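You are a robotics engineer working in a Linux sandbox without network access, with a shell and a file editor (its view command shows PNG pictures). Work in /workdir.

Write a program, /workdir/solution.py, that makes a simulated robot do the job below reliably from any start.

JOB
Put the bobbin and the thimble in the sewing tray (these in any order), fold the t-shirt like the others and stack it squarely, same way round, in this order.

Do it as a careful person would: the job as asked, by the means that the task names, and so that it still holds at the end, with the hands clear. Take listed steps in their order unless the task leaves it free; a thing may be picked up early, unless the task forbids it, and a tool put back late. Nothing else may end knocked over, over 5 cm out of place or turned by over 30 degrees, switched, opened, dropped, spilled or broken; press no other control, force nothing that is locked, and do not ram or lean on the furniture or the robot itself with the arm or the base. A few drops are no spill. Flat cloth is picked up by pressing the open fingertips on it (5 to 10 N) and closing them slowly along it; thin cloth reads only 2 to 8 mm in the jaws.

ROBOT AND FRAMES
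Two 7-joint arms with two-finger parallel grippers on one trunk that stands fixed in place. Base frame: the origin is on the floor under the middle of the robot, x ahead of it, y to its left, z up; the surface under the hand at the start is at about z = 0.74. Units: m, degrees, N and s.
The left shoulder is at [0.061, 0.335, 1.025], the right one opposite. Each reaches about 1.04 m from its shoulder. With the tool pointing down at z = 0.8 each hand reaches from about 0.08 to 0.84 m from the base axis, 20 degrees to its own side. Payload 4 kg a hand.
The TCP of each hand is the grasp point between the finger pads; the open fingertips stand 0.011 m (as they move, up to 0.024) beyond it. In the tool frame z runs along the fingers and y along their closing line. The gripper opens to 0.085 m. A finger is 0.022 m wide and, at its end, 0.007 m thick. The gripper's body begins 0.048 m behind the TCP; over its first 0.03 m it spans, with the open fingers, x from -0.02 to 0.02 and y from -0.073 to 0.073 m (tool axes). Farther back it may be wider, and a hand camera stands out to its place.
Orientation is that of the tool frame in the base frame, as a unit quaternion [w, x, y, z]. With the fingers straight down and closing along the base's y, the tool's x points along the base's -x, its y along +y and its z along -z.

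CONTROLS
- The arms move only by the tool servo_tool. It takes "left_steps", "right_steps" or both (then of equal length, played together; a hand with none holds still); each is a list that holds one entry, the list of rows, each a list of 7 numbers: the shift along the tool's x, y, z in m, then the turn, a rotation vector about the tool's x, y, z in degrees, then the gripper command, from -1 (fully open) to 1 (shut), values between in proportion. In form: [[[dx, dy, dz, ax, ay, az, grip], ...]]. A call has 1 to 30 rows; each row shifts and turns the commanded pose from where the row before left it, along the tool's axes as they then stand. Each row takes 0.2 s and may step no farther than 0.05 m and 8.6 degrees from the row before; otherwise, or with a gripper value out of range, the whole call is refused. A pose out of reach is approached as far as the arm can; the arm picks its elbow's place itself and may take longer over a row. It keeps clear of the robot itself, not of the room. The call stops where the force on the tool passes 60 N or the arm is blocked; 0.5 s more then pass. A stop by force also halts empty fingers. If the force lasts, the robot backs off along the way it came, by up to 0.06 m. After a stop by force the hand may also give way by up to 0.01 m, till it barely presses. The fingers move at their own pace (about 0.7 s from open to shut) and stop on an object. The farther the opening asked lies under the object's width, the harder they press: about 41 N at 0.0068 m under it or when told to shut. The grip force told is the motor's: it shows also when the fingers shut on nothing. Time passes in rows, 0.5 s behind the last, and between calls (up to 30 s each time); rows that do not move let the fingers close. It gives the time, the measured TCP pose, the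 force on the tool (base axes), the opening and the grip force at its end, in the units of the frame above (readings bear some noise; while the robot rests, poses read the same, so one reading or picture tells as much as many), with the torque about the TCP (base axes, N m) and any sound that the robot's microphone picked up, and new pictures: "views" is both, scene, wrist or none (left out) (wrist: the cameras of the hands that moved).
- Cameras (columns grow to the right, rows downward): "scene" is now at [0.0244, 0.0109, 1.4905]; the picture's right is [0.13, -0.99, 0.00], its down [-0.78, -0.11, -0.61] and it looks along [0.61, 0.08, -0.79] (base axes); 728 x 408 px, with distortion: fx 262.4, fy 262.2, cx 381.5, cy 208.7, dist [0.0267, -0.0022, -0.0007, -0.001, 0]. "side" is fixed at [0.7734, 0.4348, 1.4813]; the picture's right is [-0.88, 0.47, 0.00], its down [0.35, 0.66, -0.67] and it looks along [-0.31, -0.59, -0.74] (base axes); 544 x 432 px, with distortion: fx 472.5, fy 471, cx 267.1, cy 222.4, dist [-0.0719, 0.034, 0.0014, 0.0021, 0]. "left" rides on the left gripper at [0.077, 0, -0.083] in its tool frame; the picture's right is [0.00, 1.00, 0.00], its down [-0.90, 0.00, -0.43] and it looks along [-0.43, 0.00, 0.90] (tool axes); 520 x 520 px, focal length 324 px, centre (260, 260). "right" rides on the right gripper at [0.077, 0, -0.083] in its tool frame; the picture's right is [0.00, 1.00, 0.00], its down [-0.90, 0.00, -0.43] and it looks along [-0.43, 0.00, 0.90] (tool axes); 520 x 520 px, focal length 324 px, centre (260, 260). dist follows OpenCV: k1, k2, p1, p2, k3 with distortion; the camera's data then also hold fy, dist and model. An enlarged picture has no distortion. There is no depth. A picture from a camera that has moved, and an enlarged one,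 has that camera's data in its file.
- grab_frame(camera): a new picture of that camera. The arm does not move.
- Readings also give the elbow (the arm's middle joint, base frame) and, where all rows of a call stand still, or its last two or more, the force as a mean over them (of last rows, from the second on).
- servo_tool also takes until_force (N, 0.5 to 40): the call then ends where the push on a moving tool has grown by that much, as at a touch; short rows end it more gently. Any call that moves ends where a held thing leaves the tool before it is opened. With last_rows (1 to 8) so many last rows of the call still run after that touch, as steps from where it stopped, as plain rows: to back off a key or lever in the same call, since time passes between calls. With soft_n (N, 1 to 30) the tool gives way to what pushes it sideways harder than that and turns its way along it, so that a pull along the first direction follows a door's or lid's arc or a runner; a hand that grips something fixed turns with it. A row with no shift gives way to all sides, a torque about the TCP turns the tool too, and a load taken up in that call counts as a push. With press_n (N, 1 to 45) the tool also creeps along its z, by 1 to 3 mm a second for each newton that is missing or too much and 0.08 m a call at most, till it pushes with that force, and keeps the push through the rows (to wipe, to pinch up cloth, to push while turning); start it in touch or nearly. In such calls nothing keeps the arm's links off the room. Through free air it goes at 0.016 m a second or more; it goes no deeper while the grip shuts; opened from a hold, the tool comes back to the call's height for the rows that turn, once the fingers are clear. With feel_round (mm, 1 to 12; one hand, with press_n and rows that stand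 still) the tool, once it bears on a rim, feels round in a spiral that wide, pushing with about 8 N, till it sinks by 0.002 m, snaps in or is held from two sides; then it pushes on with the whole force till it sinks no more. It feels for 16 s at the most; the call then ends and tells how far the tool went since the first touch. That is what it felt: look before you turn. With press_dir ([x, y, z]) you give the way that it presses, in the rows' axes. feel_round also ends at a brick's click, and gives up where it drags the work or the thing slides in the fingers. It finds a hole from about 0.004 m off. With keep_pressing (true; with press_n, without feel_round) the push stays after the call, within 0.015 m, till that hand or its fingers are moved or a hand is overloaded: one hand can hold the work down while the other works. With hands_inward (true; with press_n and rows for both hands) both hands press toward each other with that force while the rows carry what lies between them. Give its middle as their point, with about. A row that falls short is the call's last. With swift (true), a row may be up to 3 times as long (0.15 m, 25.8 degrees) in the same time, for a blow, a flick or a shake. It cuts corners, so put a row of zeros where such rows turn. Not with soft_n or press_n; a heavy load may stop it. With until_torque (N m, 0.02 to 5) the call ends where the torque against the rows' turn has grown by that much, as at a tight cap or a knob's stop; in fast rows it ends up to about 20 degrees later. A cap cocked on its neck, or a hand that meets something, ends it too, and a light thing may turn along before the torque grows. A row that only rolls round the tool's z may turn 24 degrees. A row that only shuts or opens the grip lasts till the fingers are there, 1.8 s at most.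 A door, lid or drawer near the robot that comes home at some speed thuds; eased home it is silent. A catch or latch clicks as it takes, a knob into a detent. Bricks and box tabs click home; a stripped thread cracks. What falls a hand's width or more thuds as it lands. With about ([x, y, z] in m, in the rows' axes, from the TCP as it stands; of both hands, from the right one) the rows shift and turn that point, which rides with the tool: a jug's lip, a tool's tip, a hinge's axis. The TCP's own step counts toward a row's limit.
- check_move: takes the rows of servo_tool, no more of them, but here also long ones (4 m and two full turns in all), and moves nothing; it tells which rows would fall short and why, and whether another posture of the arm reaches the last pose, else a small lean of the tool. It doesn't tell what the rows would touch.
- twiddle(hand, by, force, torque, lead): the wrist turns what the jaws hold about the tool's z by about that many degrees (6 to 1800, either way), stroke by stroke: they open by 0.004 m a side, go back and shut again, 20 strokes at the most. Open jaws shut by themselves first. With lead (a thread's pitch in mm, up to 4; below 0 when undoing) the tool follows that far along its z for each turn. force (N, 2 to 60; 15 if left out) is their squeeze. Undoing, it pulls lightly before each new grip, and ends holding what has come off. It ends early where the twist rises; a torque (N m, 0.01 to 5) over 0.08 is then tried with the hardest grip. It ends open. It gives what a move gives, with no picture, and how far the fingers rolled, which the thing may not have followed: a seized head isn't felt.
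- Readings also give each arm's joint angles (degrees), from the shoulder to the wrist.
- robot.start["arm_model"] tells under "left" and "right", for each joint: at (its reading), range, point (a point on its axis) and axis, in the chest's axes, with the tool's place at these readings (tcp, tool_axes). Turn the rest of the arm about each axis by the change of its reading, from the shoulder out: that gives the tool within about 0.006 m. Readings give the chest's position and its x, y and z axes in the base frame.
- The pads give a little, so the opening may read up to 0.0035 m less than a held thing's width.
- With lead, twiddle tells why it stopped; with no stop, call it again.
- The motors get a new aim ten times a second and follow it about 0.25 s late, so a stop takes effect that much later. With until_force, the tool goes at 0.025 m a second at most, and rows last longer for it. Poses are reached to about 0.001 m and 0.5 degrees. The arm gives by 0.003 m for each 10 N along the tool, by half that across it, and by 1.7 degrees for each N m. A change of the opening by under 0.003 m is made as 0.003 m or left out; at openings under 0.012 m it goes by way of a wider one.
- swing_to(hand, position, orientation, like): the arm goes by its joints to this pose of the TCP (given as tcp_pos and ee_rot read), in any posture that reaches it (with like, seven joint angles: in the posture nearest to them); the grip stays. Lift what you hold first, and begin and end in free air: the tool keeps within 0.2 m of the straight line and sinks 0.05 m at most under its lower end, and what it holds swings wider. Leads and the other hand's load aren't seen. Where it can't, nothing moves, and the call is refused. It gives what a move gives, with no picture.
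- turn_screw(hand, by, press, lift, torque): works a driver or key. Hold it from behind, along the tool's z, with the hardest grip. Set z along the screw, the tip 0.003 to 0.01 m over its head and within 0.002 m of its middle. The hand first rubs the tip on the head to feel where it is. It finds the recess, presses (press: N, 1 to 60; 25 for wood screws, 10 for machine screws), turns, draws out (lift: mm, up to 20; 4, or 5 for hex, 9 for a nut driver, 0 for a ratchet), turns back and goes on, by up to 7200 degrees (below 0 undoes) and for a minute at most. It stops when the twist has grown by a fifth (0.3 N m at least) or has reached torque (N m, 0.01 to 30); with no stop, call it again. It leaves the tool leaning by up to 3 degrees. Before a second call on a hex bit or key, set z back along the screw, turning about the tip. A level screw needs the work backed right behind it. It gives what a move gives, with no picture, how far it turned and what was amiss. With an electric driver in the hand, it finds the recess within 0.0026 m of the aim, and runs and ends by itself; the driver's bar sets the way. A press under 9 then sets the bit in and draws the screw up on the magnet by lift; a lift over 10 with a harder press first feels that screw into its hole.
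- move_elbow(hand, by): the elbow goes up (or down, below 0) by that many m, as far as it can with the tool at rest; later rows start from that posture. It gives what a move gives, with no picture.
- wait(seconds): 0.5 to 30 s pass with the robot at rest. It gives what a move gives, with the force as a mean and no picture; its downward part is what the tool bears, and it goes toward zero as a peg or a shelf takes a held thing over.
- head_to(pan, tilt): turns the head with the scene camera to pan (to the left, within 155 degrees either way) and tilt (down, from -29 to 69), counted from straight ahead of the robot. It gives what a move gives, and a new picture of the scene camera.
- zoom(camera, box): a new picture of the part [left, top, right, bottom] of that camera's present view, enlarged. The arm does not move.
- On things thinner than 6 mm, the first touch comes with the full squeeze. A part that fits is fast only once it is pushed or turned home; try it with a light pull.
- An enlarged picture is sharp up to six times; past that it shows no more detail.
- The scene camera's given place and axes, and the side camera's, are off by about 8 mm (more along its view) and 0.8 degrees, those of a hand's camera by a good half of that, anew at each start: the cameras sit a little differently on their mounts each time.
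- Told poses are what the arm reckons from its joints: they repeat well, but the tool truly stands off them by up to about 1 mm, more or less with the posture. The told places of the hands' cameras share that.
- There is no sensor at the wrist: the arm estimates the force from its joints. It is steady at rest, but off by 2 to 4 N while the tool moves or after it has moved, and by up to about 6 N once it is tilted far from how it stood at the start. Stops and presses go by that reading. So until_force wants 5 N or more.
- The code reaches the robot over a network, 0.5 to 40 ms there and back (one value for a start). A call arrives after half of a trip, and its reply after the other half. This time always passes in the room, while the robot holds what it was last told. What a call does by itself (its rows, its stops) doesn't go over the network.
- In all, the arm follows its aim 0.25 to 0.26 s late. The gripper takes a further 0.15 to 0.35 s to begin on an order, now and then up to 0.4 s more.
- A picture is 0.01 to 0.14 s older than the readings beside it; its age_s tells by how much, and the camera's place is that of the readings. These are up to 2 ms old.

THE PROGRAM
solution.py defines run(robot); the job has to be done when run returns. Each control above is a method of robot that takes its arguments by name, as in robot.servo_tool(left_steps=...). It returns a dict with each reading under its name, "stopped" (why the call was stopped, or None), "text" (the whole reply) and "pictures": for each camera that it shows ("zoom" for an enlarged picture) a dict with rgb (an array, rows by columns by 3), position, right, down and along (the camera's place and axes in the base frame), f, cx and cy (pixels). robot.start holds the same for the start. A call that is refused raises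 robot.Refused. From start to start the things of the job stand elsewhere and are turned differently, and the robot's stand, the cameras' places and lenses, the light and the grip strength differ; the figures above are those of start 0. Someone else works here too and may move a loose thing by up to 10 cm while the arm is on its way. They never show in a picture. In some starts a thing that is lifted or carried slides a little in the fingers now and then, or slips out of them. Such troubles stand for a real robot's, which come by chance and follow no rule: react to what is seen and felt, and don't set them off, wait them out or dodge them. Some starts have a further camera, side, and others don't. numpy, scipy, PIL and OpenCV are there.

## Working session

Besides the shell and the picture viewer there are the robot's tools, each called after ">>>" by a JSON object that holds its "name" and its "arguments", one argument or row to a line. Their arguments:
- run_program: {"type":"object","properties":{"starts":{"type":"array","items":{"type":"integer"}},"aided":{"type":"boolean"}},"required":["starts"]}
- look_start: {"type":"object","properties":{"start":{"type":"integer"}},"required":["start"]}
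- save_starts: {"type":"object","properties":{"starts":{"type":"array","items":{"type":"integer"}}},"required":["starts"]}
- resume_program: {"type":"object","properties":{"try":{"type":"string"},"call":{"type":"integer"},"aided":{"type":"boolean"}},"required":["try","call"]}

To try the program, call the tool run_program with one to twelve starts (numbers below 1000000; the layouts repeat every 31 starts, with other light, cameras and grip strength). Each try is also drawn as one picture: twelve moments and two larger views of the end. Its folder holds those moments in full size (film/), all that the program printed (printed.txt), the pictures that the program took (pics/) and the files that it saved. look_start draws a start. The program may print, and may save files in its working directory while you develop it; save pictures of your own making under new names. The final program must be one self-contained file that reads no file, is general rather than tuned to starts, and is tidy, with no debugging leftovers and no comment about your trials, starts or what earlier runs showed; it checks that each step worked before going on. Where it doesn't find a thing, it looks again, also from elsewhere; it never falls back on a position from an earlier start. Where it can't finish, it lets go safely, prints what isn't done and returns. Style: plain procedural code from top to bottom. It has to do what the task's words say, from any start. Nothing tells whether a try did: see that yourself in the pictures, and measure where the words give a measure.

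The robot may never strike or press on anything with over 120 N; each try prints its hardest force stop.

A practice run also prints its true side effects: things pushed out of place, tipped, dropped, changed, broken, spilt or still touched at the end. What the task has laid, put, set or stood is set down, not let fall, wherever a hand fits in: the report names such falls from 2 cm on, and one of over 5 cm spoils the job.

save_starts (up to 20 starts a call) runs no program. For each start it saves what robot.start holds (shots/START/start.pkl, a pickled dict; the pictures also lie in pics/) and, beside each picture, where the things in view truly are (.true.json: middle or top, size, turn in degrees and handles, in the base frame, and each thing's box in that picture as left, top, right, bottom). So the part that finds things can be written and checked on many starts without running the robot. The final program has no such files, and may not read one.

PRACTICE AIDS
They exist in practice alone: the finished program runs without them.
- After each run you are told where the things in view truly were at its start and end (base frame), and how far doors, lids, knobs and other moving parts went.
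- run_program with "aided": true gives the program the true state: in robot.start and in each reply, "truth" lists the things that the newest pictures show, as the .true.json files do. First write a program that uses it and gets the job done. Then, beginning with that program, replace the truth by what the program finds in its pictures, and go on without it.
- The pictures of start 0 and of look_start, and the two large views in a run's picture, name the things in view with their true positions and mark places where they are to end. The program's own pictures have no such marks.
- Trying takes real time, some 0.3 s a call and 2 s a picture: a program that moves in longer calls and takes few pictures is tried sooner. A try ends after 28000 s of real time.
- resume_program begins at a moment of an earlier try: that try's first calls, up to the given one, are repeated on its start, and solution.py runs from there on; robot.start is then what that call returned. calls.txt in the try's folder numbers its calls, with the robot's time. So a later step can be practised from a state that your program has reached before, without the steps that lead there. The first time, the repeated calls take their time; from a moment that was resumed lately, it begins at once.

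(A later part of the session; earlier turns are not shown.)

```bash
cd /workdir && cat src/a_base.py
```

```text
import numpy as np
import cv2
from scipy import ndimage
from scipy.optimize import least_squares, minimize
from scipy.spatial import cKDTree
from scipy.spatial.transform import Rotation

HANDS = ("left", "right")
TABLE_Z = 0.74
TIP = 0.024                  # shut fingertips beyond the TCP
WRIST = 0.31                 # wrist joint behind the TCP
ARM_REACH = 0.729            # from the shoulder to the wrist joint
STRAIGHT_DOWN = np.diag([-1.0, 1.0, -1.0])

state = {}


class GiveUp(Exception):
    """A step failed and there is no way left to put it right."""


# ---------------------------------------------------------------- geometry

def heading(degrees):
    a = np.radians(degrees)
    return np.stack([np.cos(a), np.sin(a)], -1)


def bearing(v):
    v = np.asarray(v)
    return np.degrees(np.arctan2(v[..., 1], v[..., 0]))


def wrap(degrees, period=360.0):
    return (degrees + period / 2) % period - period / 2


def norm(v):
    return np.linalg.norm(v, axis=-1)


def at_height(xy, height):
    """The point that far above the table."""
    xy = np.asarray(xy, float)
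    return np.concatenate([xy[..., :2], np.broadcast_to(TABLE_Z + np.asarray(height, float), xy.shape[:-1])[..., None]], -1)


def turn(vector):
    """Rotation matrices from rotation vectors (radians)."""
    vector = np.asarray(vector, float)
    return Rotation.from_rotvec(vector.reshape(-1, 3)).as_matrix().reshape(vector.shape[:-1] + (3, 3))


def turn_of(matrix):
    return Rotation.from_matrix(matrix.reshape(-1, 3, 3)).as_rotvec().reshape(matrix.shape[:-2] + (3,))


def tool_axes(yaw, lean=(0.0, 0.0)):
    """Fingers down, turned by yaw, then tipped by the level vector lean (degrees) toward where it points."""
    yaw, lean = np.radians(yaw), np.radians(lean)
    tilt = np.stack([lean[..., 1], -lean[..., 0], 0 * lean[..., 0]], -1)
    return turn(tilt) @ turn(np.multiply.outer(yaw, [0.0, 0.0, 1.0])) @ STRAIGHT_DOWN


def grip_for(opening):
    return float(np.clip(1 - 2 * opening / 0.085, -1, 1))


def tip_beyond_tcp(opening):
    return float(np.sqrt(0.05713 ** 2 - (opening / 2 - 0.0049) ** 2)) - 0.0325


# ---------------------------------------------------------------- arm model

def chain(hand, joints):
    """Joint points, joint axes, TCP and tool axes for an array of joint readings."""
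    model = state["model"][hand]
    angles = np.radians(joints - model["at"])
    rot = np.broadcast_to(np.eye(3), angles.shape[:-1] + (3, 3))
    shift = np.zeros(angles.shape[:-1] + (3,)) + state["chest"]
    points, axes = [], []
    for i in range(7):
        point, axis = model["point"][i], model["axis"][i]
        points.append(rot @ point + shift)
        axes.append(rot @ axis)
        k = np.cross(np.eye(3), axis)
        a = angles[..., i, None, None]
        rot = rot @ (np.eye(3) + np.sin(a) * k + (1 - np.cos(a)) * (k @ k))
        shift = points[-1] - rot @ point
    return np.stack(points, -2), np.stack(axes, -2), rot @ model["tcp"] + shift, rot @ model["tool_axes"].T


def follow(hand, joints, places, axes):
    """The joints along ways of poses (way, step, ...), moving as little as they can, as the arm does."""
    q = np.broadcast_to(joints, (len(places), 7)).astype(float)
    track = []
    for step in range(places.shape[1]):
        for _ in range(2):
            points, directions, tcp, rot = chain(hand, q)
            jacobian = np.concatenate([np.cross(directions, tcp[:, None] - points), directions], -1)
            off = axes[:, step] @ rot.transpose(0, 2, 1)
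            twist = np.stack([off[:, 2, 1] - off[:, 1, 2], off[:, 0, 2] - off[:, 2, 0], off[:, 1, 0] - off[:, 0, 1]], -1)
            error = np.concatenate([places[:, step] - tcp, twist / 2], -1)
            weights = np.linalg.solve(jacobian.transpose(0, 2, 1) @ jacobian + 1e-4 * np.eye(6), error[..., None])
            q = q + np.clip(np.degrees(jacobian @ weights)[..., 0], -25, 25)
        track.append(q)
    return np.stack(track, 1)


# A "spot" is a hand's pose as six numbers: the shut fingertips' x, y, z, then yaw and lean as in tool_axes.

def spot(xy, height, yaw, lean=(0.0, 0.0)):
    return np.array([xy[0], xy[1], TABLE_Z + height, yaw, lean[0], lean[1]], float)


def poses_of(spots):
    axes = tool_axes(spots[..., 3], spots[..., 4:6])
    return spots[..., :3] - TIP * axes[..., 2], axes


def between(a, b, steps):
    """Even steps from a (left out) to b; a and b may be arrays of spots."""
    share = np.arange(1, steps + 1)[:, None] / steps
    return a[..., None, :] + (b - a)[..., None, :] * share


# Balls round the gripper, its camera and the wrist: x, y, z in the tool frame and radius.
HAND_BALLS = np.array([[0, 0, 0.008, 0.016], [0, 0.022, -0.04, 0.026], [0, -0.022, -0.04, 0.026],
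                       [0, 0.028, -0.082, 0.032], [0, -0.028, -0.082, 0.032], [0.08, 0, -0.095, 0.026],
                       [-0.05, 0, -0.11, 0.027], [0.058, 0, -0.17, 0.032],
                       [0, 0, -0.13, 0.047], [0, 0, -0.19, 0.048], [0, 0, -0.25, 0.048], [0, 0, -0.31, 0.056]])
ARM_RADII = np.array([0.05, 0.05, 0.052, 0.072, 0.06, 0.055, 0.052])
RADII = np.concatenate([HAND_BALLS[:, 3], ARM_RADII])


def balls(hand, joints):
    """The middles of the balls that wrap the arm; their sizes are RADII."""
    points, _, tcp, rot = chain(hand, joints)
    shoulder, elbow, wrist = points[..., 1, :], points[..., 3, :], points[..., 5, :]
    arm = [wrist + (elbow - wrist) * k for k in (0.25, 0.5, 0.75, 1.0)]
    arm += [elbow + (shoulder - elbow) * k for k in (0.2, 0.4, 0.6)]
    return np.concatenate([tcp[..., None, :] + HAND_BALLS[:, :3] @ np.swapaxes(rot, -1, -2), np.stack(arm, -2)], -2)


def margins(hand, joints, spots):
    """The room kept along ways of spots (way, step, 6) by the reach, each joint and the arm's bulk, in cm or in
    steps of 4 degrees, below 0 where the way is not safe. Also gives the joints along the ways."""
    places, axes = poses_of(spots)
    stretch = places - WRIST * axes[..., 2] - state["chest"] - state["model"][hand]["point"][1]
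    length = norm(stretch)[..., None]
    track = follow(hand, joints, places - stretch * np.maximum(1 - ARM_REACH / length, 0), axes)
    low, high = state["model"][hand]["range"].T
    spare = np.minimum(track - low - [10, 10, 10, 0, 10, 8, 12], high - track - [10, 10, 10, 3, 10, 8, 12]) / 4
    spare[..., 5] = np.minimum(spare[..., 5], (track[..., 5] - 4) / 4)
    return np.concatenate([(ARM_REACH - length) * 100, spare, room_gap(balls(hand, track)) * 100], -1), track


def room_gap(middles):
    """The least gaps between an arm's balls and the table top, the walls and the tall things on the table."""
    gaps = [(middles[..., 1:, 2] - TABLE_Z - RADII[1:]).min(-1) * 4]
    for normal, offset in state["walls"]:
        gaps.append((middles[..., :2] @ normal - offset - RADII - 0.01).min(-1))
    if "heights" in state:
        gaps.append(obstacle_gap(middles))
    return np.stack(gaps, -1)


def arms_gap(left_joints, right_joints):
    """The gap between each ball of either arm and the other arm."""
    a, b = balls("left", left_joints), balls("right", right_joints)
    squares = (a * a).sum(-1)[..., :, None] + (b * b).sum(-1)[..., None, :] - 2 * a @ np.swapaxes(b, -1, -2)
    gaps = np.sqrt(np.maximum(squares, 0)) - RADII[:, None] - RADII
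    return np.concatenate([gaps.min(-1), gaps.min(-2)], -1)


def safety(ways, joints):
    """All margins (way, figure) of ways {hand: (way, step, 6)} played together from these joints; a hand with none
    holds still. Also gives the joints along the ways."""
    figures, tracks = [], {}
    for hand in HANDS:
        if hand in ways:
            margin, tracks[hand] = margins(hand, joints[hand], ways[hand])
            figures.append(margin)
        else:
            tracks[hand] = joints[hand][None, None]
    figures.append(arms_gap(tracks["left"], tracks["right"]) * 100)
    figures = np.concatenate(figures, -1)
    return figures.reshape(len(figures), -1), tracks


def legs_of(corners, step, angle):
    """Into how many steps each leg between the corners (hand, corner, 6) has to be cut."""
    legs = np.diff(corners, axis=1)
    roll, tip = abs(legs[..., 3]), norm(legs[..., 4:6])
    turning = np.hypot(roll, tip) + 0.25 * np.minimum(roll, tip)
    return np.maximum(np.ceil(np.maximum(norm(legs[..., :3]) / step, turning / angle).max(0) - 1e-6), 1).astype(int)


def cut(corners, counts):
    return np.concatenate([between(corners[..., i, :], corners[..., i + 1, :], n) for i, n in enumerate(counts)], -2)


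def bend(keys, slack, starts=None, joints=None):
    """Bends the key spots {hand: (key, 6)} as little as it takes to make the way through them safe. slack (key, 3)
    tells how readily each gives, in degrees: in yaw, in lean across the closing line and in lean along it.
    Gives the cost, the bent keys and the joints at the keys."""
    hands = list(keys)
    joints = joints or {hand: joints_of(hand) for hand in HANDS}
    corners = np.array([np.vstack([starts[hand] if starts else here(hand), keys[hand]]) for hand in hands])
    counts = np.maximum(legs_of(corners, 0.09, 24.0), 2)
    shape = (len(hands), corners.shape[1] - 1, 3)
    slack = np.broadcast_to(slack, shape)

    def trial(changes):
        given = changes.reshape((-1,) + shape) * slack
        bent = np.repeat(corners[None], len(given), 0)
        bent[:, :, 1:, 3] += given[..., 0]
        yaw = bent[:, :, 1:, 3]
        bent[:, :, 1:, 4:6] += given[..., 1:2] * heading(yaw) + given[..., 2:3] * heading(yaw + 90)
        ways = cut(bent, counts)
        figures, ends = safety({hand: ways[:, i] for i, hand in enumerate(hands)}, joints)
        return np.concatenate([changes, 1.5 * np.minimum(figures - 1.0, 0)], 1), figures.min(1), bent, ends

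    size = int(np.prod(shape))
    changes, shares = np.zeros(size), np.array([0, 0.03, 0.1, 0.25, 0.5, 0.75, 1.0])[:, None]
    misses, least, bent, ends = trial(changes[None])
    best = 0
    for _ in range(20 if misses.any() else 0):
        probes = trial(changes + np.vstack([np.zeros(size), 0.02 * np.eye(size)]))[0]
        slopes = (probes[1:] - probes[0]) / 0.02
        step = np.linalg.solve(slopes @ slopes.T + 0.5 * np.eye(size), -slopes @ probes[0])
        step *= min(1.0, 35 / max(abs(step * slack.ravel()).max(), 1e-9))
        misses, least, bent, ends = trial(changes + shares * step)
        costs = (misses ** 2).sum(1)
        best = int(np.argmin(costs))
        changes = changes + shares[best] * step
        if costs[best] > 0.99 * costs[0]:
            break
    cost = (misses[best] ** 2).sum() + (1000 if least[best] < 0 else 0)
    return cost, dict(zip(hands, bent[best, :, 1:])), {hand: ends[hand][best, np.cumsum(counts) - 1] for hand in hands}


# ---------------------------------------------------------------- motion

def note(reply):
    state["now"] = reply
    return reply


def joints_of(hand):
    return np.array(state["now"][hand + "_joint angles"], float)


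def opening(hand):
    return state["now"][hand + "_opening"]


def pose(hand):
    w, x, y, z = state["now"][hand + "_ee_rot"]
    return np.array(state["now"][hand + "_tcp_pos"], float), Rotation.from_quat([x, y, z, w]).as_matrix()


def shoulder(hand):
    return state["chest"][:2] + state["model"][hand]["point"][0][:2]


def middle_yaw(hand, xy):
    """The yaw at which the wrist's roll is in the middle of its range."""
    return bearing(np.asarray(xy)[..., :2] - shoulder(hand)) + (180 if hand == "left" else -180)


def here(hand):
    place, axes = pose(hand)
    along = axes[:, 2]
    lean = np.degrees(np.arccos(np.clip(-along[2], -1, 1))) * along[:2] / max(norm(along[:2]), 1e-9)
    yaw = bearing(-(tool_axes(0.0, lean) @ STRAIGHT_DOWN).T @ axes[:, 0])
    tip = place + TIP * along
    guess = middle_yaw(hand, tip) + joints_of(hand)[6] * (-1 if hand == "left" else 1)
    return np.array([*tip, guess + wrap(yaw - guess), *lean])


def elbow_up(hand, where):
    """The joints that hold the hand at this spot with the elbow up."""
    side = 1 if hand == "right" else -1
    az = bearing(where[:2] - shoulder(hand))
    joints = np.array([side * az, 20, 0, 90, 0, 70, side * (where[3] - middle_yaw(hand, where))])
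    first = spot(shoulder(hand) + 0.48 * heading(az), 0.2, where[3])
    return margins(hand, joints, between(first, where, 6)[None])[1][0, -1]


def spread(goals, step=0.044):
    """Ways from the present spots through the goals {hand: spots}, in steps that a row can make."""
    corners = np.array([np.vstack([here(hand), goal]) for hand, goal in goals.items()])
    return dict(zip(goals, cut(corners, legs_of(corners, step, 8.0))))


def play(robot, ways, **options):
    """Runs the ways, with each hand's grip as last set."""
    steps = {}
    for hand, way in ways.items():
        place, axes = pose(hand)
        places, turns = poses_of(way)
        before, turns_before = np.vstack([place, places[:-1]]), np.concatenate([axes[None], turns[:-1]])
        shift = np.einsum("nji,nj->ni", turns_before, places - before)
        twist = np.degrees(turn_of(turns_before.transpose(0, 2, 1) @ turns))
        steps[hand] = np.c_[shift, twist, np.full(len(way), state["grip"][hand])].tolist()
    count = len(next(iter(ways.values())))
    for first in range(0, count, 30):
        given = {key: value for key, value in options.items() if key != "views" or first + 30 >= count}
        reply = note(robot.servo_tool(**{hand + "_steps": [rows[first:first + 30]] for hand, rows in steps.items()}, **given))
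        if reply["stopped"]:
            break
    return reply


def hold_still(robot, openings, rows=1, **options):
    """Rows that only set the fingers of these hands; an opening of 0 shuts them."""
    for hand, width in openings.items():
        state["grip"][hand] = grip_for(width)
    steps = {hand + "_steps": [[[0, 0, 0, 0, 0, 0, state["grip"][hand]]] * rows] for hand in openings}
    return note(robot.servo_tool(**steps, **options))


def rest_spot(hand):
    return spot(shoulder(hand) + [0.34, -0.05 if hand == "left" else 0.0], 0.27, 90 if hand == "left" else -90)


def travel(robot, goals):
    """Swings empty hands to the goals {hand: (spot, joints)}, by way of their rests where the way is not clear."""
    goals = {hand: goal for hand, goal in goals.items() if abs(goal[1] - joints_of(hand)).max() > 1.5}
    plans = []
    for resting in ([], ["left"], ["right"], ["left", "right"], ["right", "left"]):
        for order in (HANDS, HANDS[::-1]):
            swings = [(hand, rest_spot(hand), elbow_up(hand, rest_spot(hand))) for hand in resting]
            swings += [(hand, *goals[hand]) for hand in order if hand in goals]
            joints, least = {hand: joints_of(hand) for hand in HANDS}, 0.012
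            for hand, _, end in swings:
                way = {**joints, hand: between(joints[hand], end, 24)}
                least = min(least, arms_gap(way["left"], way["right"])[2:-2].min(), room_gap(balls(hand, way[hand]))[2:-2].min())
                joints[hand] = end
            plans.append((0.002 * len(swings) - least, swings))
    for hand, where, joints in min(plans, key=lambda plan: plan[0])[1]:
        place, axes = poses_of(where)
        x, y, z, w = Rotation.from_matrix(axes).as_quat()
        note(robot.swing_to(hand=hand, position=place.tolist(), orientation=[w, x, y, z], like=joints.tolist()))
    return min(plan[0] for plan in plans)


def begin(robot):
    start = note(robot.start)
    state["chest"] = np.array(start["chest position"], float)
    state["model"] = {hand: {key: np.array(value, float) for key, value in start["arm_model"][hand].items()} for hand in HANDS}
    for model in state["model"].values():
        model["axis"] /= norm(model["axis"])[:, None]
    state["grip"] = {hand: -1.0 for hand in HANDS}
    state["walls"], state["mount"] = [], {}
```

```bash
cd /workdir && cat src/b_sight.py; cat dev/e5.py
```

```text
# ---------------------------------------------------------------- cameras

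def view_of(reply, name, camera=None):
    """A picture with its camera's data, and two tints of each pixel: how yellow and how red it is."""
    shot = reply["pictures"][name]
    logs = np.log(cv2.GaussianBlur(shot["rgb"].astype(np.float32), (0, 0), 0.8) + 8)
    return {"camera": camera or name, "rgb": shot["rgb"], "position": np.array(shot["position"], float),
            "axes": np.array([shot["right"], shot["down"], shot["along"]], float).T,
            "lens": np.array([[shot["f"], 0, shot["cx"]], [0, shot.get("fy", shot["f"]), shot["cy"]], [0, 0, 1]], float),
            "dist": np.array(shot.get("dist", np.zeros(5)), float),
            "yellow": logs[..., 1] - logs[..., 2], "red": logs[..., 0] - logs[..., 1], "bright": logs[..., 1]}


def placement(view, mount=None):
    """The camera's place and axes, put right by what is known of its mount."""
    mount = state["mount"].get(view["camera"], np.zeros(6)) if mount is None else mount
    return view["position"] + view["axes"] @ mount[:3], view["axes"] @ turn(mount[3:])


def project(view, points):
    position, axes = placement(view)
    local = (np.asarray(points, float) - position) @ axes
    x, y = np.moveaxis(np.clip(local[..., :2] / np.maximum(local[..., 2:], 1e-3), -2.5, 2.5), -1, 0)
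    k1, k2, p1, p2, k3 = view["dist"]
    r = x * x + y * y
    bent = np.stack([x * k + 2 * p1 * x * y + p2 * (r + 2 * x * x), y * k + p1 * (r + 2 * y * y) + 2 * p2 * x * y], -1)
    return bent * np.diag(view["lens"])[:2] + view["lens"][:2, 2]


def sight_lines(view, pixels):
    """Unit directions through the pixels, in the camera's own axes."""
    flat = cv2.undistortPoints(np.asarray(pixels, float).reshape(-1, 1, 2), view["lens"], view["dist"])[:, 0]
    lines = np.c_[flat, np.ones(len(flat))]
    return lines / norm(lines)[:, None]


def on_level(view, pixels, height):
    """Where the sight lines through the pixels meet the level that far above the table."""
    position, axes = placement(view)
    lines = sight_lines(view, pixels) @ axes.T
    return (position + lines * ((TABLE_Z + height - position[2]) / np.minimum(lines[:, 2], -1e-3))[:, None])[:, :2]


def sample(view, layer, points, outside=np.nan):
    """One layer of the view at the pixels that show these points (rows, columns, 3)."""
    pixels = project(view, points).astype(np.float32)
    return cv2.remap(view[layer], pixels[..., 0], pixels[..., 1], cv2.INTER_LINEAR, borderValue=outside)


def grid_round(centre, half, cell):
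    steps = np.arange(-half, half + cell / 2, cell)
    return np.asarray(centre)[:2] + np.stack(np.meshgrid(steps, steps, indexing="ij"), -1)


def viewpoint(target, distance, yaw, lean):
    """The spot from which a hand's camera has the target in the part of its picture that the fingers leave free."""
    axes = tool_axes(yaw, lean)
    tip = at_height(target, 0.0) + axes @ (np.array([-0.077, 0, 0.083 + TIP]) - distance * np.array([-0.19, 0, 0.98]))
    return np.array([*tip, yaw, *lean])


def look(robot, target, distance, turned=0.0, lean=(0.0, 0.0), hand=None):
    """A picture of the target from above, by the hand that is nearest to the work."""
    hand = hand or state["eye"]
    other = HANDS[1 - HANDS.index(hand)]
    rest = rest_spot(other)
    joints = {other: elbow_up(other, rest)}
    outward = heading(bearing(np.asarray(target)[:2] - shoulder(hand)))
    options = []
    for extra in (0, 10, 20, 30, -10, 40, -20):
        where = viewpoint(target, distance, middle_yaw(hand, target) + turned, np.asarray(lean) + extra * outward)
        joints[hand] = elbow_up(hand, where)
        options.append((min(safety({hand: where[None, None]}, joints)[0].min(), 2.0), where, joints[hand]))
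        if options[-1][0] == 2.0:
            break
    margin, where, goal = max(options, key=lambda option: option[0])
    if margin < 0:
        return None
    travel(robot, {hand: (where, goal), other: (rest, joints[other])})
    return view_of(hold_still(robot, {hand: 0.085}, views="wrist"), hand)


def calibrate(views):
    """Finds how the cameras truly sit on their mounts, so that the sight lines to the same marks meet."""
    sift, marks = cv2.SIFT_create(1500, contrastThreshold=0.012), []
    for view in views:
        grey = cv2.cvtColor(view["rgb"], cv2.COLOR_RGB2GRAY)
        points, looks = sift.detectAndCompute(cv2.GaussianBlur(grey, (0, 0), 0.7), None)
        marks.append((sight_lines(view, np.array([p.pt for p in points]) - 0.25), looks))
    pairs = []
    for i in range(len(views)):
        for j in range(i):
            found = cv2.BFMatcher().knnMatch(marks[i][1], marks[j][1], k=2)
            a, b = np.array([(m.queryIdx, m.trainIdx) for m, n in found if m.distance < 0.8 * n.distance] + [(0, 0)]).T
            pairs.append([views[i], marks[i][0][a], views[j], marks[j][0][b]])
    cameras = sorted({view["camera"] for view in views})
    doubt = np.array([0.005] * 3 + [0.008] * 3)

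    def meeting(mounts, one, a, two, b):
        mounts = dict(zip(cameras, mounts.reshape(-1, 6) * doubt))
        (p, first), (q, second) = placement(one, mounts[one["camera"]]), placement(two, mounts[two["camera"]])
        a, b = a @ first.T, b @ second.T
        across = np.cross(a, b)
        size = np.maximum(norm(across), 1e-6)
        return across @ (q - p) / size, p[2] + a[:, 2] * (np.cross(q - p, b) * across).sum(1) / size ** 2 - TABLE_Z

    mounts = np.zeros(6 * len(cameras))
    for limit in (0.02, 0.005, 0.002):
        kept = []
        for one, a, two, b in pairs:
            gap, height = meeting(mounts, one, a, two, b)
            good = (abs(gap) < limit) & (height > -0.005 - limit) & (height < 0.12)
            kept.append((one, a[good], two, b[good]))
        mounts = least_squares(lambda m: np.concatenate([meeting(m, *pair)[0] * 4 / limit for pair in kept] + [m]),
                               mounts, loss="soft_l1").x
    state["mount"].update(zip(cameras, mounts.reshape(-1, 6) * doubt))
    return [meeting(mounts, *pair) for pair in kept]


# ---------------------------------------------------------------- the shirt

CLOTH = 0.68                 # yellow tint above which a pixel shows cloth
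CELL = 0.001

# The flat shirt's outline: across its middle line, and up from its hem.
HALF_SHIRT = np.array([(0.119, 0), (0.119, 0.205), (0.153, 0.187), (0.2, 0.243), (0.118, 0.295), (0.046, 0.32), (0.02, 0.31)])
SHIRT = np.vstack([HALF_SHIRT, HALF_SHIRT[::-1] * [-1, 1]])


def in_box(points, box, more=0.0):
    centre, angle, size = box
    local = (points - centre) @ np.array([heading(angle), heading(angle + 90)]).T
    return (abs(local) < np.asarray(size) / 2 + more).all(-1)


def shirt_outline(view, near, height, on_pile=False):
    """The outline of the largest piece of cloth near that place, as points on the given level."""
    grid = grid_round(near, 0.32, CELL)
    cloth = np.nan_to_num(sample(view, "yellow", at_height(grid, height))) > CLOTH
    cloth |= np.nan_to_num(sample(view, "red", at_height(grid, height))) > 0.85
    if not on_pile:
        eye = placement(view)[0]
        for level in (0.0, 0.02, 0.04):
            cloth &= ~in_box(eye[:2] + (grid - eye[:2]) * (eye[2] - TABLE_Z - level) / (eye[2] - TABLE_Z - height), state["pile"], 0.008)
    cloth = cv2.morphologyEx(cloth.astype(np.uint8), cv2.MORPH_OPEN, np.ones((3, 3)))
    outlines = cv2.findContours(cloth, cv2.RETR_EXTERNAL, cv2.CHAIN_APPROX_NONE)[0]
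    if not outlines:
        return None
    columns, rows = max(outlines, key=cv2.contourArea)[:, 0].T
    return ndimage.gaussian_filter1d(grid[rows, columns], 1.5, axis=0, mode="wrap")


def area_of(outline):
    return cv2.contourArea(outline.astype(np.float32))


def along_edges(polygon, gap=0.003):
    ends = np.roll(polygon, -1, 0)
    return np.vstack([between(a, b, max(int(norm(b - a) / gap), 1)) for a, b in zip(polygon, ends)])


def placed(points, origin, angle):
    """Shirt coordinates on the table, for the hem's middle at origin and the collar toward that angle."""
    points = np.asarray(points, float)
    return origin + points[..., :1] * heading(angle - 90) + points[..., 1:2] * heading(angle)


def unplaced(points, origin, angle):
    return (points - origin) @ np.array([heading(angle - 90), heading(angle)]).T


def fit_shape(shape, outline):
    """Lays the shape's outline on the seen one. Gives the origin, the angle and each shape point's miss."""
    tree, fits = cKDTree(outline), []
    middle = shape.mean(0)
    for angle in np.arange(0.0, 360.0, 30.0):
        origin = outline.mean(0) - placed(middle, np.zeros(2), angle)
        for _ in range(30):
            points = placed(shape, origin, angle)
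            misses, nearest = tree.query(points)
            weights = 1 / (1 + (misses / (2 * np.median(misses) + 0.001)) ** 2)
            a, b = np.average(points, 0, weights), np.average(outline[nearest], 0, weights)
            p, q = points - a, outline[nearest] - b
            change = np.degrees(np.arctan2(weights @ (p[:, 0] * q[:, 1] - p[:, 1] * q[:, 0]), weights @ (p * q).sum(1)))
            origin, angle = placed(origin - a, b, change + 90), angle + change
        fits.append((misses.mean() + cKDTree(points).query(outline)[0].mean(), origin, wrap(angle), misses))
    return min(fits, key=lambda fit: fit[0])[1:]
def survey0(robot):
    state['eye']='right';state['pile']=(np.array([0.625,-0.418]),4,(0.185,0.17))
    c=np.array(thing('baby t-shirt',robot.start)['centre'][:2])+[-0.03,0.03]
    vs=[look(robot,c,d,t,l) for d,t,l in((0.42,90,(0,0)),(0.34,0,(15,-12)),(0.38,-100,(0,15)),(0.3,-20,(-10,10)))]
    if os.environ.get('DRY'): return
    r=calibrate([v for v in vs if v]);m=state['mount']['right']
    log('mount',(m[:3]*1000).round(1),np.degrees(m[3:]).round(2),[len(g) for g,h in r],'rms',np.concatenate([g for g,h in r]).std()*1000,'h',np.percentile(np.concatenate([h for g,h in r]),[5,15,30,50])*1000)
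def topview(v,c,r=0.26,res=0.001,h=0.006,marks=()):
    g=grid_round(c,r,res)[::-1,::-1];p=project(v,at_height(g,h)).astype(np.float32)
    im=cv2.remap(v['rgb'][...,::-1].copy(),p[...,0],p[...,1],cv2.INTER_LINEAR)
    for pts,col in marks:
        for q in np.atleast_2d(pts): cv2.circle(im,(int(round((g[0,0,1]-q[1])/res)),int(round((g[0,0,0]-q[0])/res))),0 if len(pts)>30 else 2,col,-1)
    return im
def see_flat(robot,c,tag):
    v=look(robot,c,0.42)
    if os.environ.get('DRY'): return c-0.16*U(88),88,placed(along_edges(SHIRT,0.001),c-0.16*U(88),88)
    o=shirt_outline(v,c,0.004);sh=along_edges(SHIRT);org,a,m=fit_shape(sh,o)
    t=thing('baby t-shirt');tc=np.array(t['own_corners']+[t['neck']])[:,:2]
    log(tag,'fit',org,a,'miss',m.mean(),m.max(),'area',area_of(o),'truth corner gaps',cKDTree(o).query(tc)[0]*1000)
    cv2.imwrite(tag+'.png',topview(v,c,marks=[(o,(255,0,0)),(placed(sh,org,a),(0,0,255)),(tc,(0,255,0))]))
    return org,a,o
def edge_at(o,p,out):
    d=(o-p)@out;l=abs((o-p)@np.array([-out[1],out[0]]));k=(l<0.008)&(abs(d)<0.03)
    return p+out*(np.median(d[k]) if k.any() else 0)
def experiment(robot):
    xbegin(robot)
    v=VAR[robot.start['pictures']['scene']['f']];log('variant',v)
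    survey0(robot)
    a=88;c=np.array([0.47,-0.15])
    first_lay(robot,a,c)
    sites=[((-0.119,0.05),(-1,0)),((-0.06,0),(0,-1)),((0.04,0),(0,-1)),((0.119,0.07),(1,0)),((0.119,0.15),(1,0)),((0.177,0.215),(0.77,-0.64)),((0.09,0.305),(0.33,0.94)),((-0.09,0.305),(-0.33,0.94)),((-0.177,0.215),(-0.77,-0.64)),((-0.119,0.14),(-1,0))]
    # w, outer face inside the edge, tilt, lean, force
    T=[(0.022,-0.003,0,0,7),(0.022,-0.003,8,0,7),(0.022,-0.003,16,0,7),(0.03,-0.003,0,0,7),(0.03,-0.003,8,0,7),(0.03,-0.01,8,0,7),(0.022,0.003,0,0,7),(0.022,0.003,8,0,7),
       (0.016,0.009,0,0,7),(0.022,0.009,0,0,7),(0.03,0.009,0,0,7),(0.022,0.009,0,20,7),(0.03,0.009,0,35,7),(0.03,-0.003,5,20,7),(0.03,-0.003,5,35,7),(0.022,0.009,12,0,7),(0.022,0.009,-12,0,7),(0.022,-0.003,4,0,14),(0.022,0.009,0,0,14),(0.04,-0.003,4,0,7)]
    n=0
    for rnd in range(2):
        org,a,o=see_flat(robot,c,'f%d'%rnd);c=placed((0,0.16),org,a)
        for i,(p,out) in enumerate(sites):
            k=(n*7+v*3)%len(T);n+=1;w,off,tilt,lean,force=T[k]
            out=placed(out,np.zeros(2),a);e=edge_at(o,placed(p,org,a),out);m=e-out*(off+w/2)
            z=0.004+(w/2+0.007)*np.sin(np.radians(abs(tilt)))+0.011*np.sin(np.radians(lean));opts=[]
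            for h in HANDS:
                y=bearing(out)-90;y=middle_yaw(h,m)+wrap(y-middle_yaw(h,m),180);oh=HANDS[1-HANDS.index(h)]
                for sg in(1,-1):
                    s=spot(m,z,y,-tilt*out+lean*sg*U(y));up=s+[0,0,0.13,0,0,0]
                    opts.append((min(safety({h:np.array([[up,s]])},{h:elbow_up(h,up),oh:elbow_up(oh,rest_spot(oh))})[0].min(),3)+0.01*(h=='right'),h,oh,s,up))
            mg,h,oh,s,up=max(opts,key=lambda x:x[0])
            if mg<0: log('skip',k,i);continue
            if v==5 and os.environ.get('DRY'): log('go',h,up,joints_of('left'),joints_of('right'))
            goto(robot,**{h:up,oh:rest_spot(oh)})
            move(robot,grip={h:w},**{h:[s+[0,0,0.02,0,0,0],s]})
            hold_still(robot,{h:w},2,press_n=force);f0=state['now'][h+'_wrist_force'][2];z0=here(h)[2]
            hold_still(robot,{h:0},press_n=force);o0=opening(h)
            r=move(robot,views='wrist',**{h:s+[*(-0.008*out),0.03,0,0,0]});o1=opening(h)
            if not os.environ.get('DRY'): cv2.imwrite('p%02d_%d_%02d.png'%(k,v,n),r['pictures'][h]['rgb'][290:450,170:350,::-1])
            log('PINCH',k,T[k],'site',i,h,'F %.1f z %.4f open %.4f %.4f'%(f0,z0,o0,o1),r['stopped'] and 'LOST')
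            move(robot,**{h:s+[*(0.008*out),0.003,0,0,0]});hold_still(robot,{h:0.025});move(robot,**{h:up})
    see_flat(robot,c,'f2')
```

```bash
cd /workdir && cat dev/x0.py dev/e3a.py
```

```text
# ======== experiment helpers
import time,os,pickle,sys,traceback
LOG=open('log.txt','w') if not os.environ.get('DRY') else sys.stdout
np.set_printoptions(precision=3,suppress=True,linewidth=200)
def log(*a): print(*a,file=LOG,flush=True)
VAR={258.6:0,305.5:1,298.8:2,258.7:3,296.9:4,303.3:5,278.3:6,256.9:7,318.1:8,301.4:9,298.1:10,248.9:11}
U=heading
def thing(n,r=None):
    for t in (r or state['now']).get('truth',[]):
        if t['name']==n: return t
def own(tag=''):
    t=thing('baby t-shirt')
    if t: log(tag,'t=%.0f own'%state['now']['time'],t['own_corners'],'neck',t['neck'],'top',t['top_z'],'open',t['lies_open'])
def show(h,tag=''):
    r=state['now'];log(tag,h,'t=%.1f'%r['time'],here(h),'F',r[h+'_wrist_force'],'open',r[h+'_opening'],'gf',r[h+'_grip_force'],'J',r[h+'_joint angles'])
def move(robot,step=0.044,grip=None,**kw):
    goals={h:kw.pop(h) for h in HANDS if h in kw}
    ways=spread(goals,step)
    for h,w in (grip or {}).items(): state['grip'][h]=grip_for(w)
    m,q=safety({h:w[None] for h,w in ways.items()},{h:joints_of(h) for h in HANDS})
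    if m.min()<0:
        mm=m.reshape(len(next(iter(ways.values()))),-1).min(0)
        log('UNSAFE line',traceback.extract_stack()[-2].name,traceback.extract_stack()[-2].line[:50],list(ways),[(int(i),round(float(mm[i]),1)) for i in np.nonzero(mm<0)[0]])
    r=play(robot,ways,**kw)
    if r['stopped']: log('STOP',r['stopped'])
    for h in ways:
        e=abs(joints_of(h)-q[h][0,-1]).max()
        if e>12: log('JOINTS differ',h,joints_of(h),q[h][0,-1].round())
    return r
def solve(h,s):
    az=bearing(s[:2]-shoulder(h));k=1 if h=='right' else 1
    q=np.array([az*(-1 if h=='left' else 1)*JS[h],20,0,90,0,70,0.]);return q
def home(robot,h,s):
    # posture with the elbow straight up
    q0=np.array([bearing(s[:2]-shoulder(h))*(1 if h=='right' else -1),20,0,90,0,70,(s[3]-middle_yaw(h,s))*(1 if h=='right' else -1)])
    p,R=poses_of(s);q=follow(h,q0,np.repeat(p[None,None],6,1),np.repeat(R[None,None],6,1))[0,-1]
    x,y,z,w=Rotation.from_matrix(R).as_quat()
    note(robot.swing_to(hand=h,position=p.tolist(),orientation=[w,x,y,z],like=q.tolist()));log('home',h,q.round(),joints_of(h))
def xbegin(robot):
    begin(robot);state['t0']=time.time()
    for h in HANDS: state['grip'][h]=1.0 if opening(h)<0.012 else grip_for(opening(h))
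    ho=thing('upright holder',robot.start);hx,hy=ho['centre'][:2] if ho else (0.462,0.24)
    state['walls']=[(np.array([0,1.]),hy-0.79),(np.array([-1.,0]),-(hx+0.44))]
def proj(c,P):
    d=np.atleast_2d(P)-c['position'];z=d@c['along'];x=d@c['right']/z;y=d@c['down']/z
    if 'dist' in c:
        k1,k2,p1,p2,k3=c['dist'];r2=x*x+y*y;k=1+k1*r2+k2*r2*r2+k3*r2**3
        x,y=x*k+2*p1*x*y+p2*(r2+2*x*x),y*k+p1*(r2+2*y*y)+2*p2*x*y
    return np.c_[c['cx']+c['f']*x,c['cy']+c.get('fy',c['f'])*y]
def zoom_at(robot,cam,c,P,size):
    u=proj(c,P)[0];h=size/2*c['f']/((np.array(P)-c['position'])@c['along'])
    H,W=c['rgb'].shape[:2]
    u=np.clip(u,[h,h],[W-h,H-h])
    return robot.zoom(camera=cam,box=[int(u[0]-h),int(u[1]-h),int(u[0]+h),int(u[1]+h)])['pictures']['zoom']
def ortho(ci,c,r,res=0.001,z=0.748):
    xs=np.arange(c[0]+r,c[0]-r,-res);ys=np.arange(c[1]+r,c[1]-r,-res)
    X,Y=np.meshgrid(xs,ys,indexing='ij')
    u=proj(ci,np.c_[X.ravel(),Y.ravel(),np.full(X.size,z)]).astype(np.float32)
    im=cv2.remap(ci['rgb'][...,::-1].copy(),u[:,0].reshape(X.shape),u[:,1].reshape(X.shape),cv2.INTER_LINEAR)
    for k in range(10,im.shape[0],50):
        for j in range(10,im.shape[0],50): cv2.circle(im,(k,j),1,(255,0,0),-1)
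    return im
def side(robot,tag,c,size=0.42,z=0.76):
    if os.environ.get('DRY'): return
    if 'side' not in state: state['side']=robot.start['pictures'].get('side') or robot.grab_frame(camera='side')['pictures']['side']
    cv2.imwrite(tag+'_side.png',zoom_at(robot,'side',state['side'],[c[0],c[1],z],size)['rgb'][...,::-1])
def snap(robot,c,tag,h=0.30,r=0.26):
    move(robot,right=spot([0.35,-0.38],0.3,-85),left=spot([c[0]-0.05,c[1]+0.02],h,10),grip={'left':0.085},views='wrist')
    if os.environ.get('DRY'): return
    cv2.imwrite(tag+'.png',ortho(state['now']['pictures']['left'],c,r));side(robot,tag,c);own(tag)
def small_parts(robot,h='left'):
    st=robot.start;tr=np.array(thing('sewing tray',st)['centre'])
    for n,off,z in(('bobbin',0.028,0.012),('thimble',-0.028,0.006)):
        c=np.array(thing(n,st)['centre']);t=tr[:2]+[off,0]
        for _ in range(2):
            move(robot,grip={h:0.05},views='wrist',**{h:spot(c,0.2,10)});c2=np.array((thing(n) or {'centre':c})['centre'])
            if norm(c2-c)<0.005: break
            c=c2
        move(robot,grip={h:0.05},**{h:[spot(c,0.1,10),spot(c,z,10)]})
        hold_still(robot,{h:0})
        if opening(h)<0.01: move(robot,**{h:spot(c,0.1,10)});continue
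        move(robot,**{h:[spot(c,0.1,10),spot(t,0.1,10),spot(t,z+0.006,10)]})
        hold_still(robot,{h:0.045});move(robot,**{h:spot(t,0.13,10)})
def back(s,d):
    s=s.copy();s[:3]-=d*tool_axes(s[3],s[4:6])[:,2];return s
def pinch(robot,T,w=0.02,force=7,high=0.07,views=None):
    move(robot,grip={h:w for h in T},**{h:[back(s,high),back(s,0.03),back(s,0.006)] for h,s in T.items()})
    hold_still(robot,{h:w for h in T},2,press_n=force,**({'views':views} if views else {}))
    hold_still(robot,{h:0 for h in T},press_n=force)
    for h in T: show(h,'closed')
def release(robot,hs,w=0.022,up=0.08):
    hold_still(robot,{h:w for h in hs})
    move(robot,step=0.03,**{h:here(h)+[0,0,up,0,0,0] for h in hs})
def frame(c,a): return lambda t,s:np.array(c)+(s-0.16)*U(a)+t*U(a-90)
def heapframe(robot):
    o=np.array(thing('baby t-shirt',robot.start)['own_corners']);e=o[2,:2]-o[1,:2];e/=np.linalg.norm(e)
    M=np.array([e,[-e[1],e[0]]]).T
    return (lambda a,b:o[1,:2]+M@[a,b]),np.degrees(np.arctan2(e[1],e[0]))
def arc(s0,s1,hk,n,add=0.0):
    f=np.arange(1,n+1)/n;e=(1-np.cos(np.pi*f))/2
    w=s0+(s1-s0)*f[:,None];w[:,:2]=s0[:2]+(s1-s0)[:2]*e[:,None]
    w[:,2]+=(hk*norm((s1-s0)[:2])/2+add)*np.sin(np.pi*f);return w
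def run(robot):
    try: experiment(robot)
    except Exception: log(traceback.format_exc());print('EXC')
    log('end',state['now']['time'],'real',time.time()-state['t0'])

def swing(robot,h,s,q=None):
    if q is None: q=elbow_up(h,s)
    p,R=poses_of(s);x,y,z,w=Rotation.from_matrix(R).as_quat()
    tr=between(joints_of(h),q,20);o=HANDS[1-HANDS.index(h)]
    g=arms_gap(*((tr,joints_of(o)) if h=='left' else (joints_of(o),tr))).min();rg=room_gap(balls(h,tr)).min()
    if min(g,rg)<0: log('UNSAFE swing',h,g,rg)
    note(robot.swing_to(hand=h,position=p.tolist(),orientation=[w,x,y,z],like=q.tolist()))
    if abs(joints_of(h)-q).max()>12: log('swing differs',h,q.round(),joints_of(h))
def best_flip(keys,slack,tag=''):
    import itertools
    res=[];t0=time.time();opts=[]
    for h,k in keys.items():
        k=np.array(k);dev=k[:,3]-middle_yaw(h,k)
        opts.append([f for f in range(-720,721,180) if abs(dev+f).max()<172] or [0])
    for fl in itertools.product(*opts):
        ks={h:np.array(k)+[0,0,0,f,0,0] for (h,k),f in zip(keys.items(),fl)}
        J={h:joints_of(h) for h in HANDS};J.update({h:elbow_up(h,k[0]) for h,k in ks.items()})
        res.append(bend(ks,slack,{h:k[0] for h,k in ks.items()},J))
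    r=min(res,key=lambda r:r[0])
    log('plan',tag,[round(float(x[0]),1) for x in res],'%.1fs'%(time.time()-t0))
    for h in keys: log('  ',h,' '.join('(%.0f,%.0f,%.0f)'%tuple(k[3:]) for k in r[1][h]))
    return r[1],r[2]
def arrive(robot,K,Q,order=HANDS):
    m=travel(robot,{h:(K[h][0],Q[h][0]) for h in K})
    if m>0: log('UNSAFE travel',m)
    for h in K:
        if abs(joints_of(h)-Q[h][0]).max()>12: log('swing differs',h,Q[h][0].round(),joints_of(h))
def goto(robot,**S): arrive(robot,{h:[s] for h,s in S.items()},{h:[elbow_up(h,s)] for h,s in S.items()})
def snap(robot,c,tag,h=0.30,r=0.26):
    goto(robot,right=spot([0.38,-0.38],0.25,-100),left=spot([c[0]-0.05,c[1]+0.02],h,10))
    hold_still(robot,{'left':0.085},views='wrist')
    if os.environ.get('DRY'): return
    cv2.imwrite(tag+'.png',ortho(state['now']['pictures']['left'],c,r));side(robot,tag,c);own(tag)
def part(K,i,j=None): return {h:k[i:j] for h,k in K.items()}
def grab(robot,hs,w,force=7):
    hold_still(robot,{h:w for h in hs},2,press_n=force)
    hold_still(robot,{h:0 for h in hs},press_n=force)
    log('closed',[(h,opening(h),state['now'][h+'_grip_force'],here(h)[2].round(4)) for h in hs])
def withdraw(robot,hs,w=0.022,d=0.05):
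    hold_still(robot,{h:w for h in hs})
    move(robot,step=0.025,**{h:[back(here(h),d),back(here(h),d)+[0,0,0.05,0,0,0]] for h in hs})
def first_lay(robot,a,c,dr=180,D=0.47):
    H,hy=heapframe(robot)
    goto(robot,right=spot([0.42,-0.33],0.28,-75),left=spot([0.45,0.1],0.28,10))
    small_parts(robot)
    yl=hy+13-90;yr=hy-39-90
    pinch(robot,{'left':spot(H(0.168,0.011)+0.010*U(hy-77)+0.006*U(hy+190),0,yl,8*U(yl))})
    move(robot,left=here('left')+[0,0.01,0.02,0,-8,-15],step=0.02)
    pinch(robot,{'right':spot(H(0.002,0.003)+0.006*U(hy-39)+0.010*U(hy-129),0,yr)})
    move(robot,right=spot([0.47,-0.25],0.19,-35),left=spot([0.5,-0.04],0.19,0))
    F=frame(c,a)
    gp={'left':(-0.189,0.240),'right':(-0.109,0.008)};yaws={'left':5,'right':-25}
    ends={h:F(*gp[h]) for h in gp};d=U(dr)
    def at(s): return {h:spot(ends[h]-d*D*(1-s),0.008+0.385*(1-s),yaws[h],[40-55*s,0]) for h in ends}
    move(robot,**at(0));hold_still(robot,{h:0 for h in HANDS},2)
    move(robot,**{h:[at((i+1)/22)[h] for i in range(22)] for h in ends})
    release(robot,HANDS,up=0.12)
TPL=np.array([(0.119,0),(-0.119,0),(-0.2,0.243),(0.2,0.243)])
def fit(c,a):
    if os.environ.get('DRY'): return c,a,np.array([frame(c,a)(*p) for p in TPL])
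    o=np.array(thing('baby t-shirt')['own_corners'])[:,:2]
    A=TPL-TPL.mean(0);B=o-o.mean(0);th=np.degrees(np.arctan2((A[:,0]*B[:,1]-A[:,1]*B[:,0]).sum(),(A*B).sum()))
    a=th+90;c=o.mean(0)+(0.16-TPL[:,1].mean())*U(a);log('fit',c,a,o-np.array([frame(c,a)(*p) for p in TPL]))
    return c,a,o
def side_fold(robot,c,a,o,sg,ts,th,hk,t1,z1,w=0.022,add=0.01):
    F=frame(c,a);tin=-sg*U(a-90)
    tip,cor=(o[2],o[1]) if sg<0 else (o[3],o[0])
    T={'left':spot(tip+0.010*tin,0,a),'right':spot(cor+0.006*tin+0.012*U(a),0,a-180)}
    if sg>0: T['left'][4:6]=12*U(a+180)
    pinch(robot,T,w=w)
    E={'left':spot(F(sg*ts,0.243),z1,T['left'][3],-t1*tin*(1 if sg<0 else 1)+(12*U(a+180) if sg<0 else 0)),'right':spot(F(sg*th,0.012),0.008,T['right'][3],-t1*tin*(0.0 if sg<0 else 1))}
    move(robot,**{h:arc(here(h),E[h],hk,12,add) for h in T})
    side(robot,'h%d'%sg,c)
    release(robot,HANDS,w=0.03)
```

```bash
cd /workdir && cat dev/e4.py
```

```text
FREE=(60,30,30);PIN=(10,15,1.5);MID=(25,25,25);END=(15,20,15)
def take_two(P,Y):
    # keys 0-3: left pinches, then right
    l,r=P['left'],P['right'];away=(r-l)/norm(r-l)*0.05+[0,-0.07]
    K={'left':[spot(l,0.13,Y['left']),spot(l,0.005,Y['left']),spot(l,0.012,Y['left']),spot(l,0.012,Y['left'])],
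       'right':[spot(r+away,0.14,Y['right']),spot(r+away,0.12,Y['right']),spot(r,0.06,Y['right']),spot(r,0.005,Y['right'])]}
    return K,{'left':[FREE,PIN,MID,MID],'right':[FREE,FREE,FREE,PIN]}
def do_two(robot,K,Q,w,force=7):
    arrive(robot,K,Q)
    move(robot,grip={h:w for h in K},**part(K,1,2));grab(robot,['left'],w,force)
    move(robot,**part(K,2,4));grab(robot,['right'],w,force)
def side_fold(robot,c,a,o,sg,ts,th,hk,t1,z1,w=0.022,add=0.01):
    F=frame(c,a);tin=-sg*U(a-90)
    tip,cor=(o[2],o[1]) if sg<0 else (o[3],o[0])
    K={}
    for h,p,e,z in(('left',tip+0.014*tin,F(sg*ts,0.24),z1),('right',cor+0.012*tin+0.012*U(a),F(sg*th,0.012),0.008)):
        L=norm(e-p);top=hk*L/2+add;t=t1 if h=='left' else t1*0.7
        K[h]=[spot(p,0.12,a),spot(p,0.005,a),spot(p+(e-p)*0.2,top*0.75,a,-0.0*t*tin),spot(p+(e-p)*0.5,top+0.004,a,-0.4*t*tin),spot(p+(e-p)*0.85,top*0.6+z,a,-0.8*t*tin),spot(e,z,a,-t*tin)]
        K[h].append(back(K[h][-1],0.03));K[h].append(spot(K[h][-1],0.13,a))
    K,Q=best_flip(K,np.array([FREE,PIN,MID,MID,MID,END,END,FREE]),'side')
    arrive(robot,K,Q)
    move(robot,grip={h:w for h in K},**part(K,1,2));grab(robot,HANDS,w)
    move(robot,step=0.02,**part(K,2,6));hold_still(robot,{h:0.02 for h in K});move(robot,**part(K,6))
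def strip(c,a):
    if os.environ.get('DRY'): return c,a
    t=thing('baby t-shirt');o=np.array(t['own_corners'])[:,:2];n=np.array(t['neck'][:2]);m=(o[0]+o[1])/2
    log('corners',t['corners'])
    a=bearing(n-m);return (n+m)/2+0.003*U(a),a
def cross(robot,c,a,s0,s1,z1,t=0.058,w=0.026,t1=35):
    F=frame(c,a);d=U(a)*np.sign(s1-s0);y=a-90;top=0.115
    sgs={'left':-1,'right':1} if s0<s1 else {'left':1,'right':-1}
    K,S=take_two({h:F(sg*t,s0) for h,sg in sgs.items()},{h:y for h in sgs})
    for h,sg in sgs.items():
        p,e=F(sg*t,s0),F(sg*t,s1)
        K[h]+=[spot(p+(e-p)*0.2,top*0.62,y),spot(p+(e-p)*0.5,top,y,-0.3*t1*d),spot(p+(e-p)*0.82,top*0.55+z1,y,-0.8*t1*d),spot(e,z1,y,-t1*d)]
        K[h].append(back(K[h][-1],0.03));K[h].append(spot(K[h][-1][:2]+sg*0.03*U(a-90),0.13,y,-t1*d*0.5));S[h]+=[MID,MID,MID,END,END,FREE]
    K,Q=best_flip(K,np.array([S[h] for h in K]),'cross')
    do_two(robot,K,Q,w)
    move(robot,step=0.025,**part(K,4,8));side(robot,'h3',c);hold_still(robot,{h:0.022 for h in K});move(robot,**part(K,8))
def carry(robot,c,a,s0,t,dyaw,w,force,L,pile,pa,kind):
    F=frame(c,a);inw=-U(a)*np.sign(s0-0.16);u=U(pa);v=U(pa+90)
    rot=wrap(pa-(a+180));sgs={'left':1,'right':-1};Y={h:a-90+sg*dyaw*np.sign(s0-0.16) for h,sg in sgs.items()}
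    K,S=take_two({h:F(sg*t,s0) for h,sg in sgs.items()},Y)
    for h,sg in sgs.items():
        p=F(sg*t,s0);y=Y[h];m=F(0,s0)+inw*min(L*0.7,0.2)
        q=lambda along,z,lean=0:spot(pile+along*u+sg*t*v,0.04+z,y+rot,-lean*u)
        k=[spot(p+inw*L*0.2,L*0.5,y),spot(m+sg*t*U(a-90),L+0.02,y)]
        first=pile+(0.075 if kind=='Z' else -0.085)*u
        for f in(0.33,0.66): k.append(spot(m+(first-m)*f+sg*t*U(a-90+rot*f),L+0.07,y+rot*f))
        if kind=='Z': k+=[q(0.085,L+0.02),q(0.06,L-0.03),q(-0.075,L-0.155),q(0.01,0.085,15),q(0.068,0.022,30)]
        else: k+=[q(-0.09,L+0.025),q(-0.075,L-0.012),q(-0.025,L*0.68,10),q(0.03,L*0.38,20),q(0.068,0.022,30)]
        K[h]+=k+[q(0.072,0.05,20),q(0.04,0.13)+[*(sg*0.03*v),0,0,0,0]];S[h]+=[MID]*8+[END,END,FREE]
    K,Q=best_flip(K,np.array([S[h] for h in K]),'carry')
    do_two(robot,K,Q,w,force)
    move(robot,step=0.03,**part(K,4,6));side(robot,'h4',(here('left')+here('right'))/2,0.42,0.76+L/2)
    move(robot,step=0.03,**part(K,6,9));side(robot,'h5',(here('left')+here('right'))/2,0.42,0.8+L/2)
    log('held',[opening(h) for h in HANDS])
    move(robot,step=0.02,**part(K,9,13));side(robot,'h6',pile,0.35);hold_still(robot,{h:0.026 for h in K});move(robot,**part(K,13))
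def experiment(robot):
    xbegin(robot)
    v=VAR[robot.start['pictures']['scene']['f']]
    log('variant',v)
    a=88;c=np.array([0.46,-0.145])
    first_lay(robot,a,c)
    c,a,o=fit(c,a);F=frame(c,a)
    ts=[-0.014,-0.025,-0.035,-0.014,-0.025,-0.014,-0.025,0.0][v]
    t1=[45,45,45,30,45,45,30,45][v]
    hk=[0.3,0.3,0.3,0.3,0.5,0.5,0.5,0.3][v]
    side_fold(robot,c,a,o,-1,ts,0.052,hk,t1,0.011)
    side_fold(robot,c,a,o,1,ts,0.052,hk,t1,0.016)
    snap(robot,c,'s2')
    c,a=strip(c,a)
    pile=np.array([0.621,-0.421]);pa=5
    mode='44441154'[v]
    if mode=='4': cross(robot,c,a,0.014,0.285,0.016);snap(robot,c,'s3')
    if mode=='5': cross(robot,c,a,0.288,0.02,0.018);snap(robot,c,'s3')
    s0,t,dyaw,w,force=[(0.295,0.06,0,0.04,7),(0.285,0.06,0,0.03,10),(0.285,0.06,-45,0.04,8),(0.29,0.06,45,0.05,8),(0.288,0.06,0,0.03,7),(0.285,0.06,-45,0.04,7),(0.015,0.058,45,0.04,8),(0.29,0.06,0,0.055,8)][v]
    carry(robot,c,a,s0,t,dyaw,w,force,0.29 if mode=='1' else 0.15,pile,pa,'Z' if mode=='1' else 'U')
    goto(robot,left=spot([0.45,0.1],0.3,90),right=spot(pile-[0.08,-0.03],0.28,-25))
    hold_still(robot,{'right':0.085},views='wrist')
    if not os.environ.get('DRY'): cv2.imwrite('s4.png',ortho(state['now']['pictures']['right'],pile,0.16,0.0007,0.79))
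    side(robot,'s4',pile,0.3);own('end')
```

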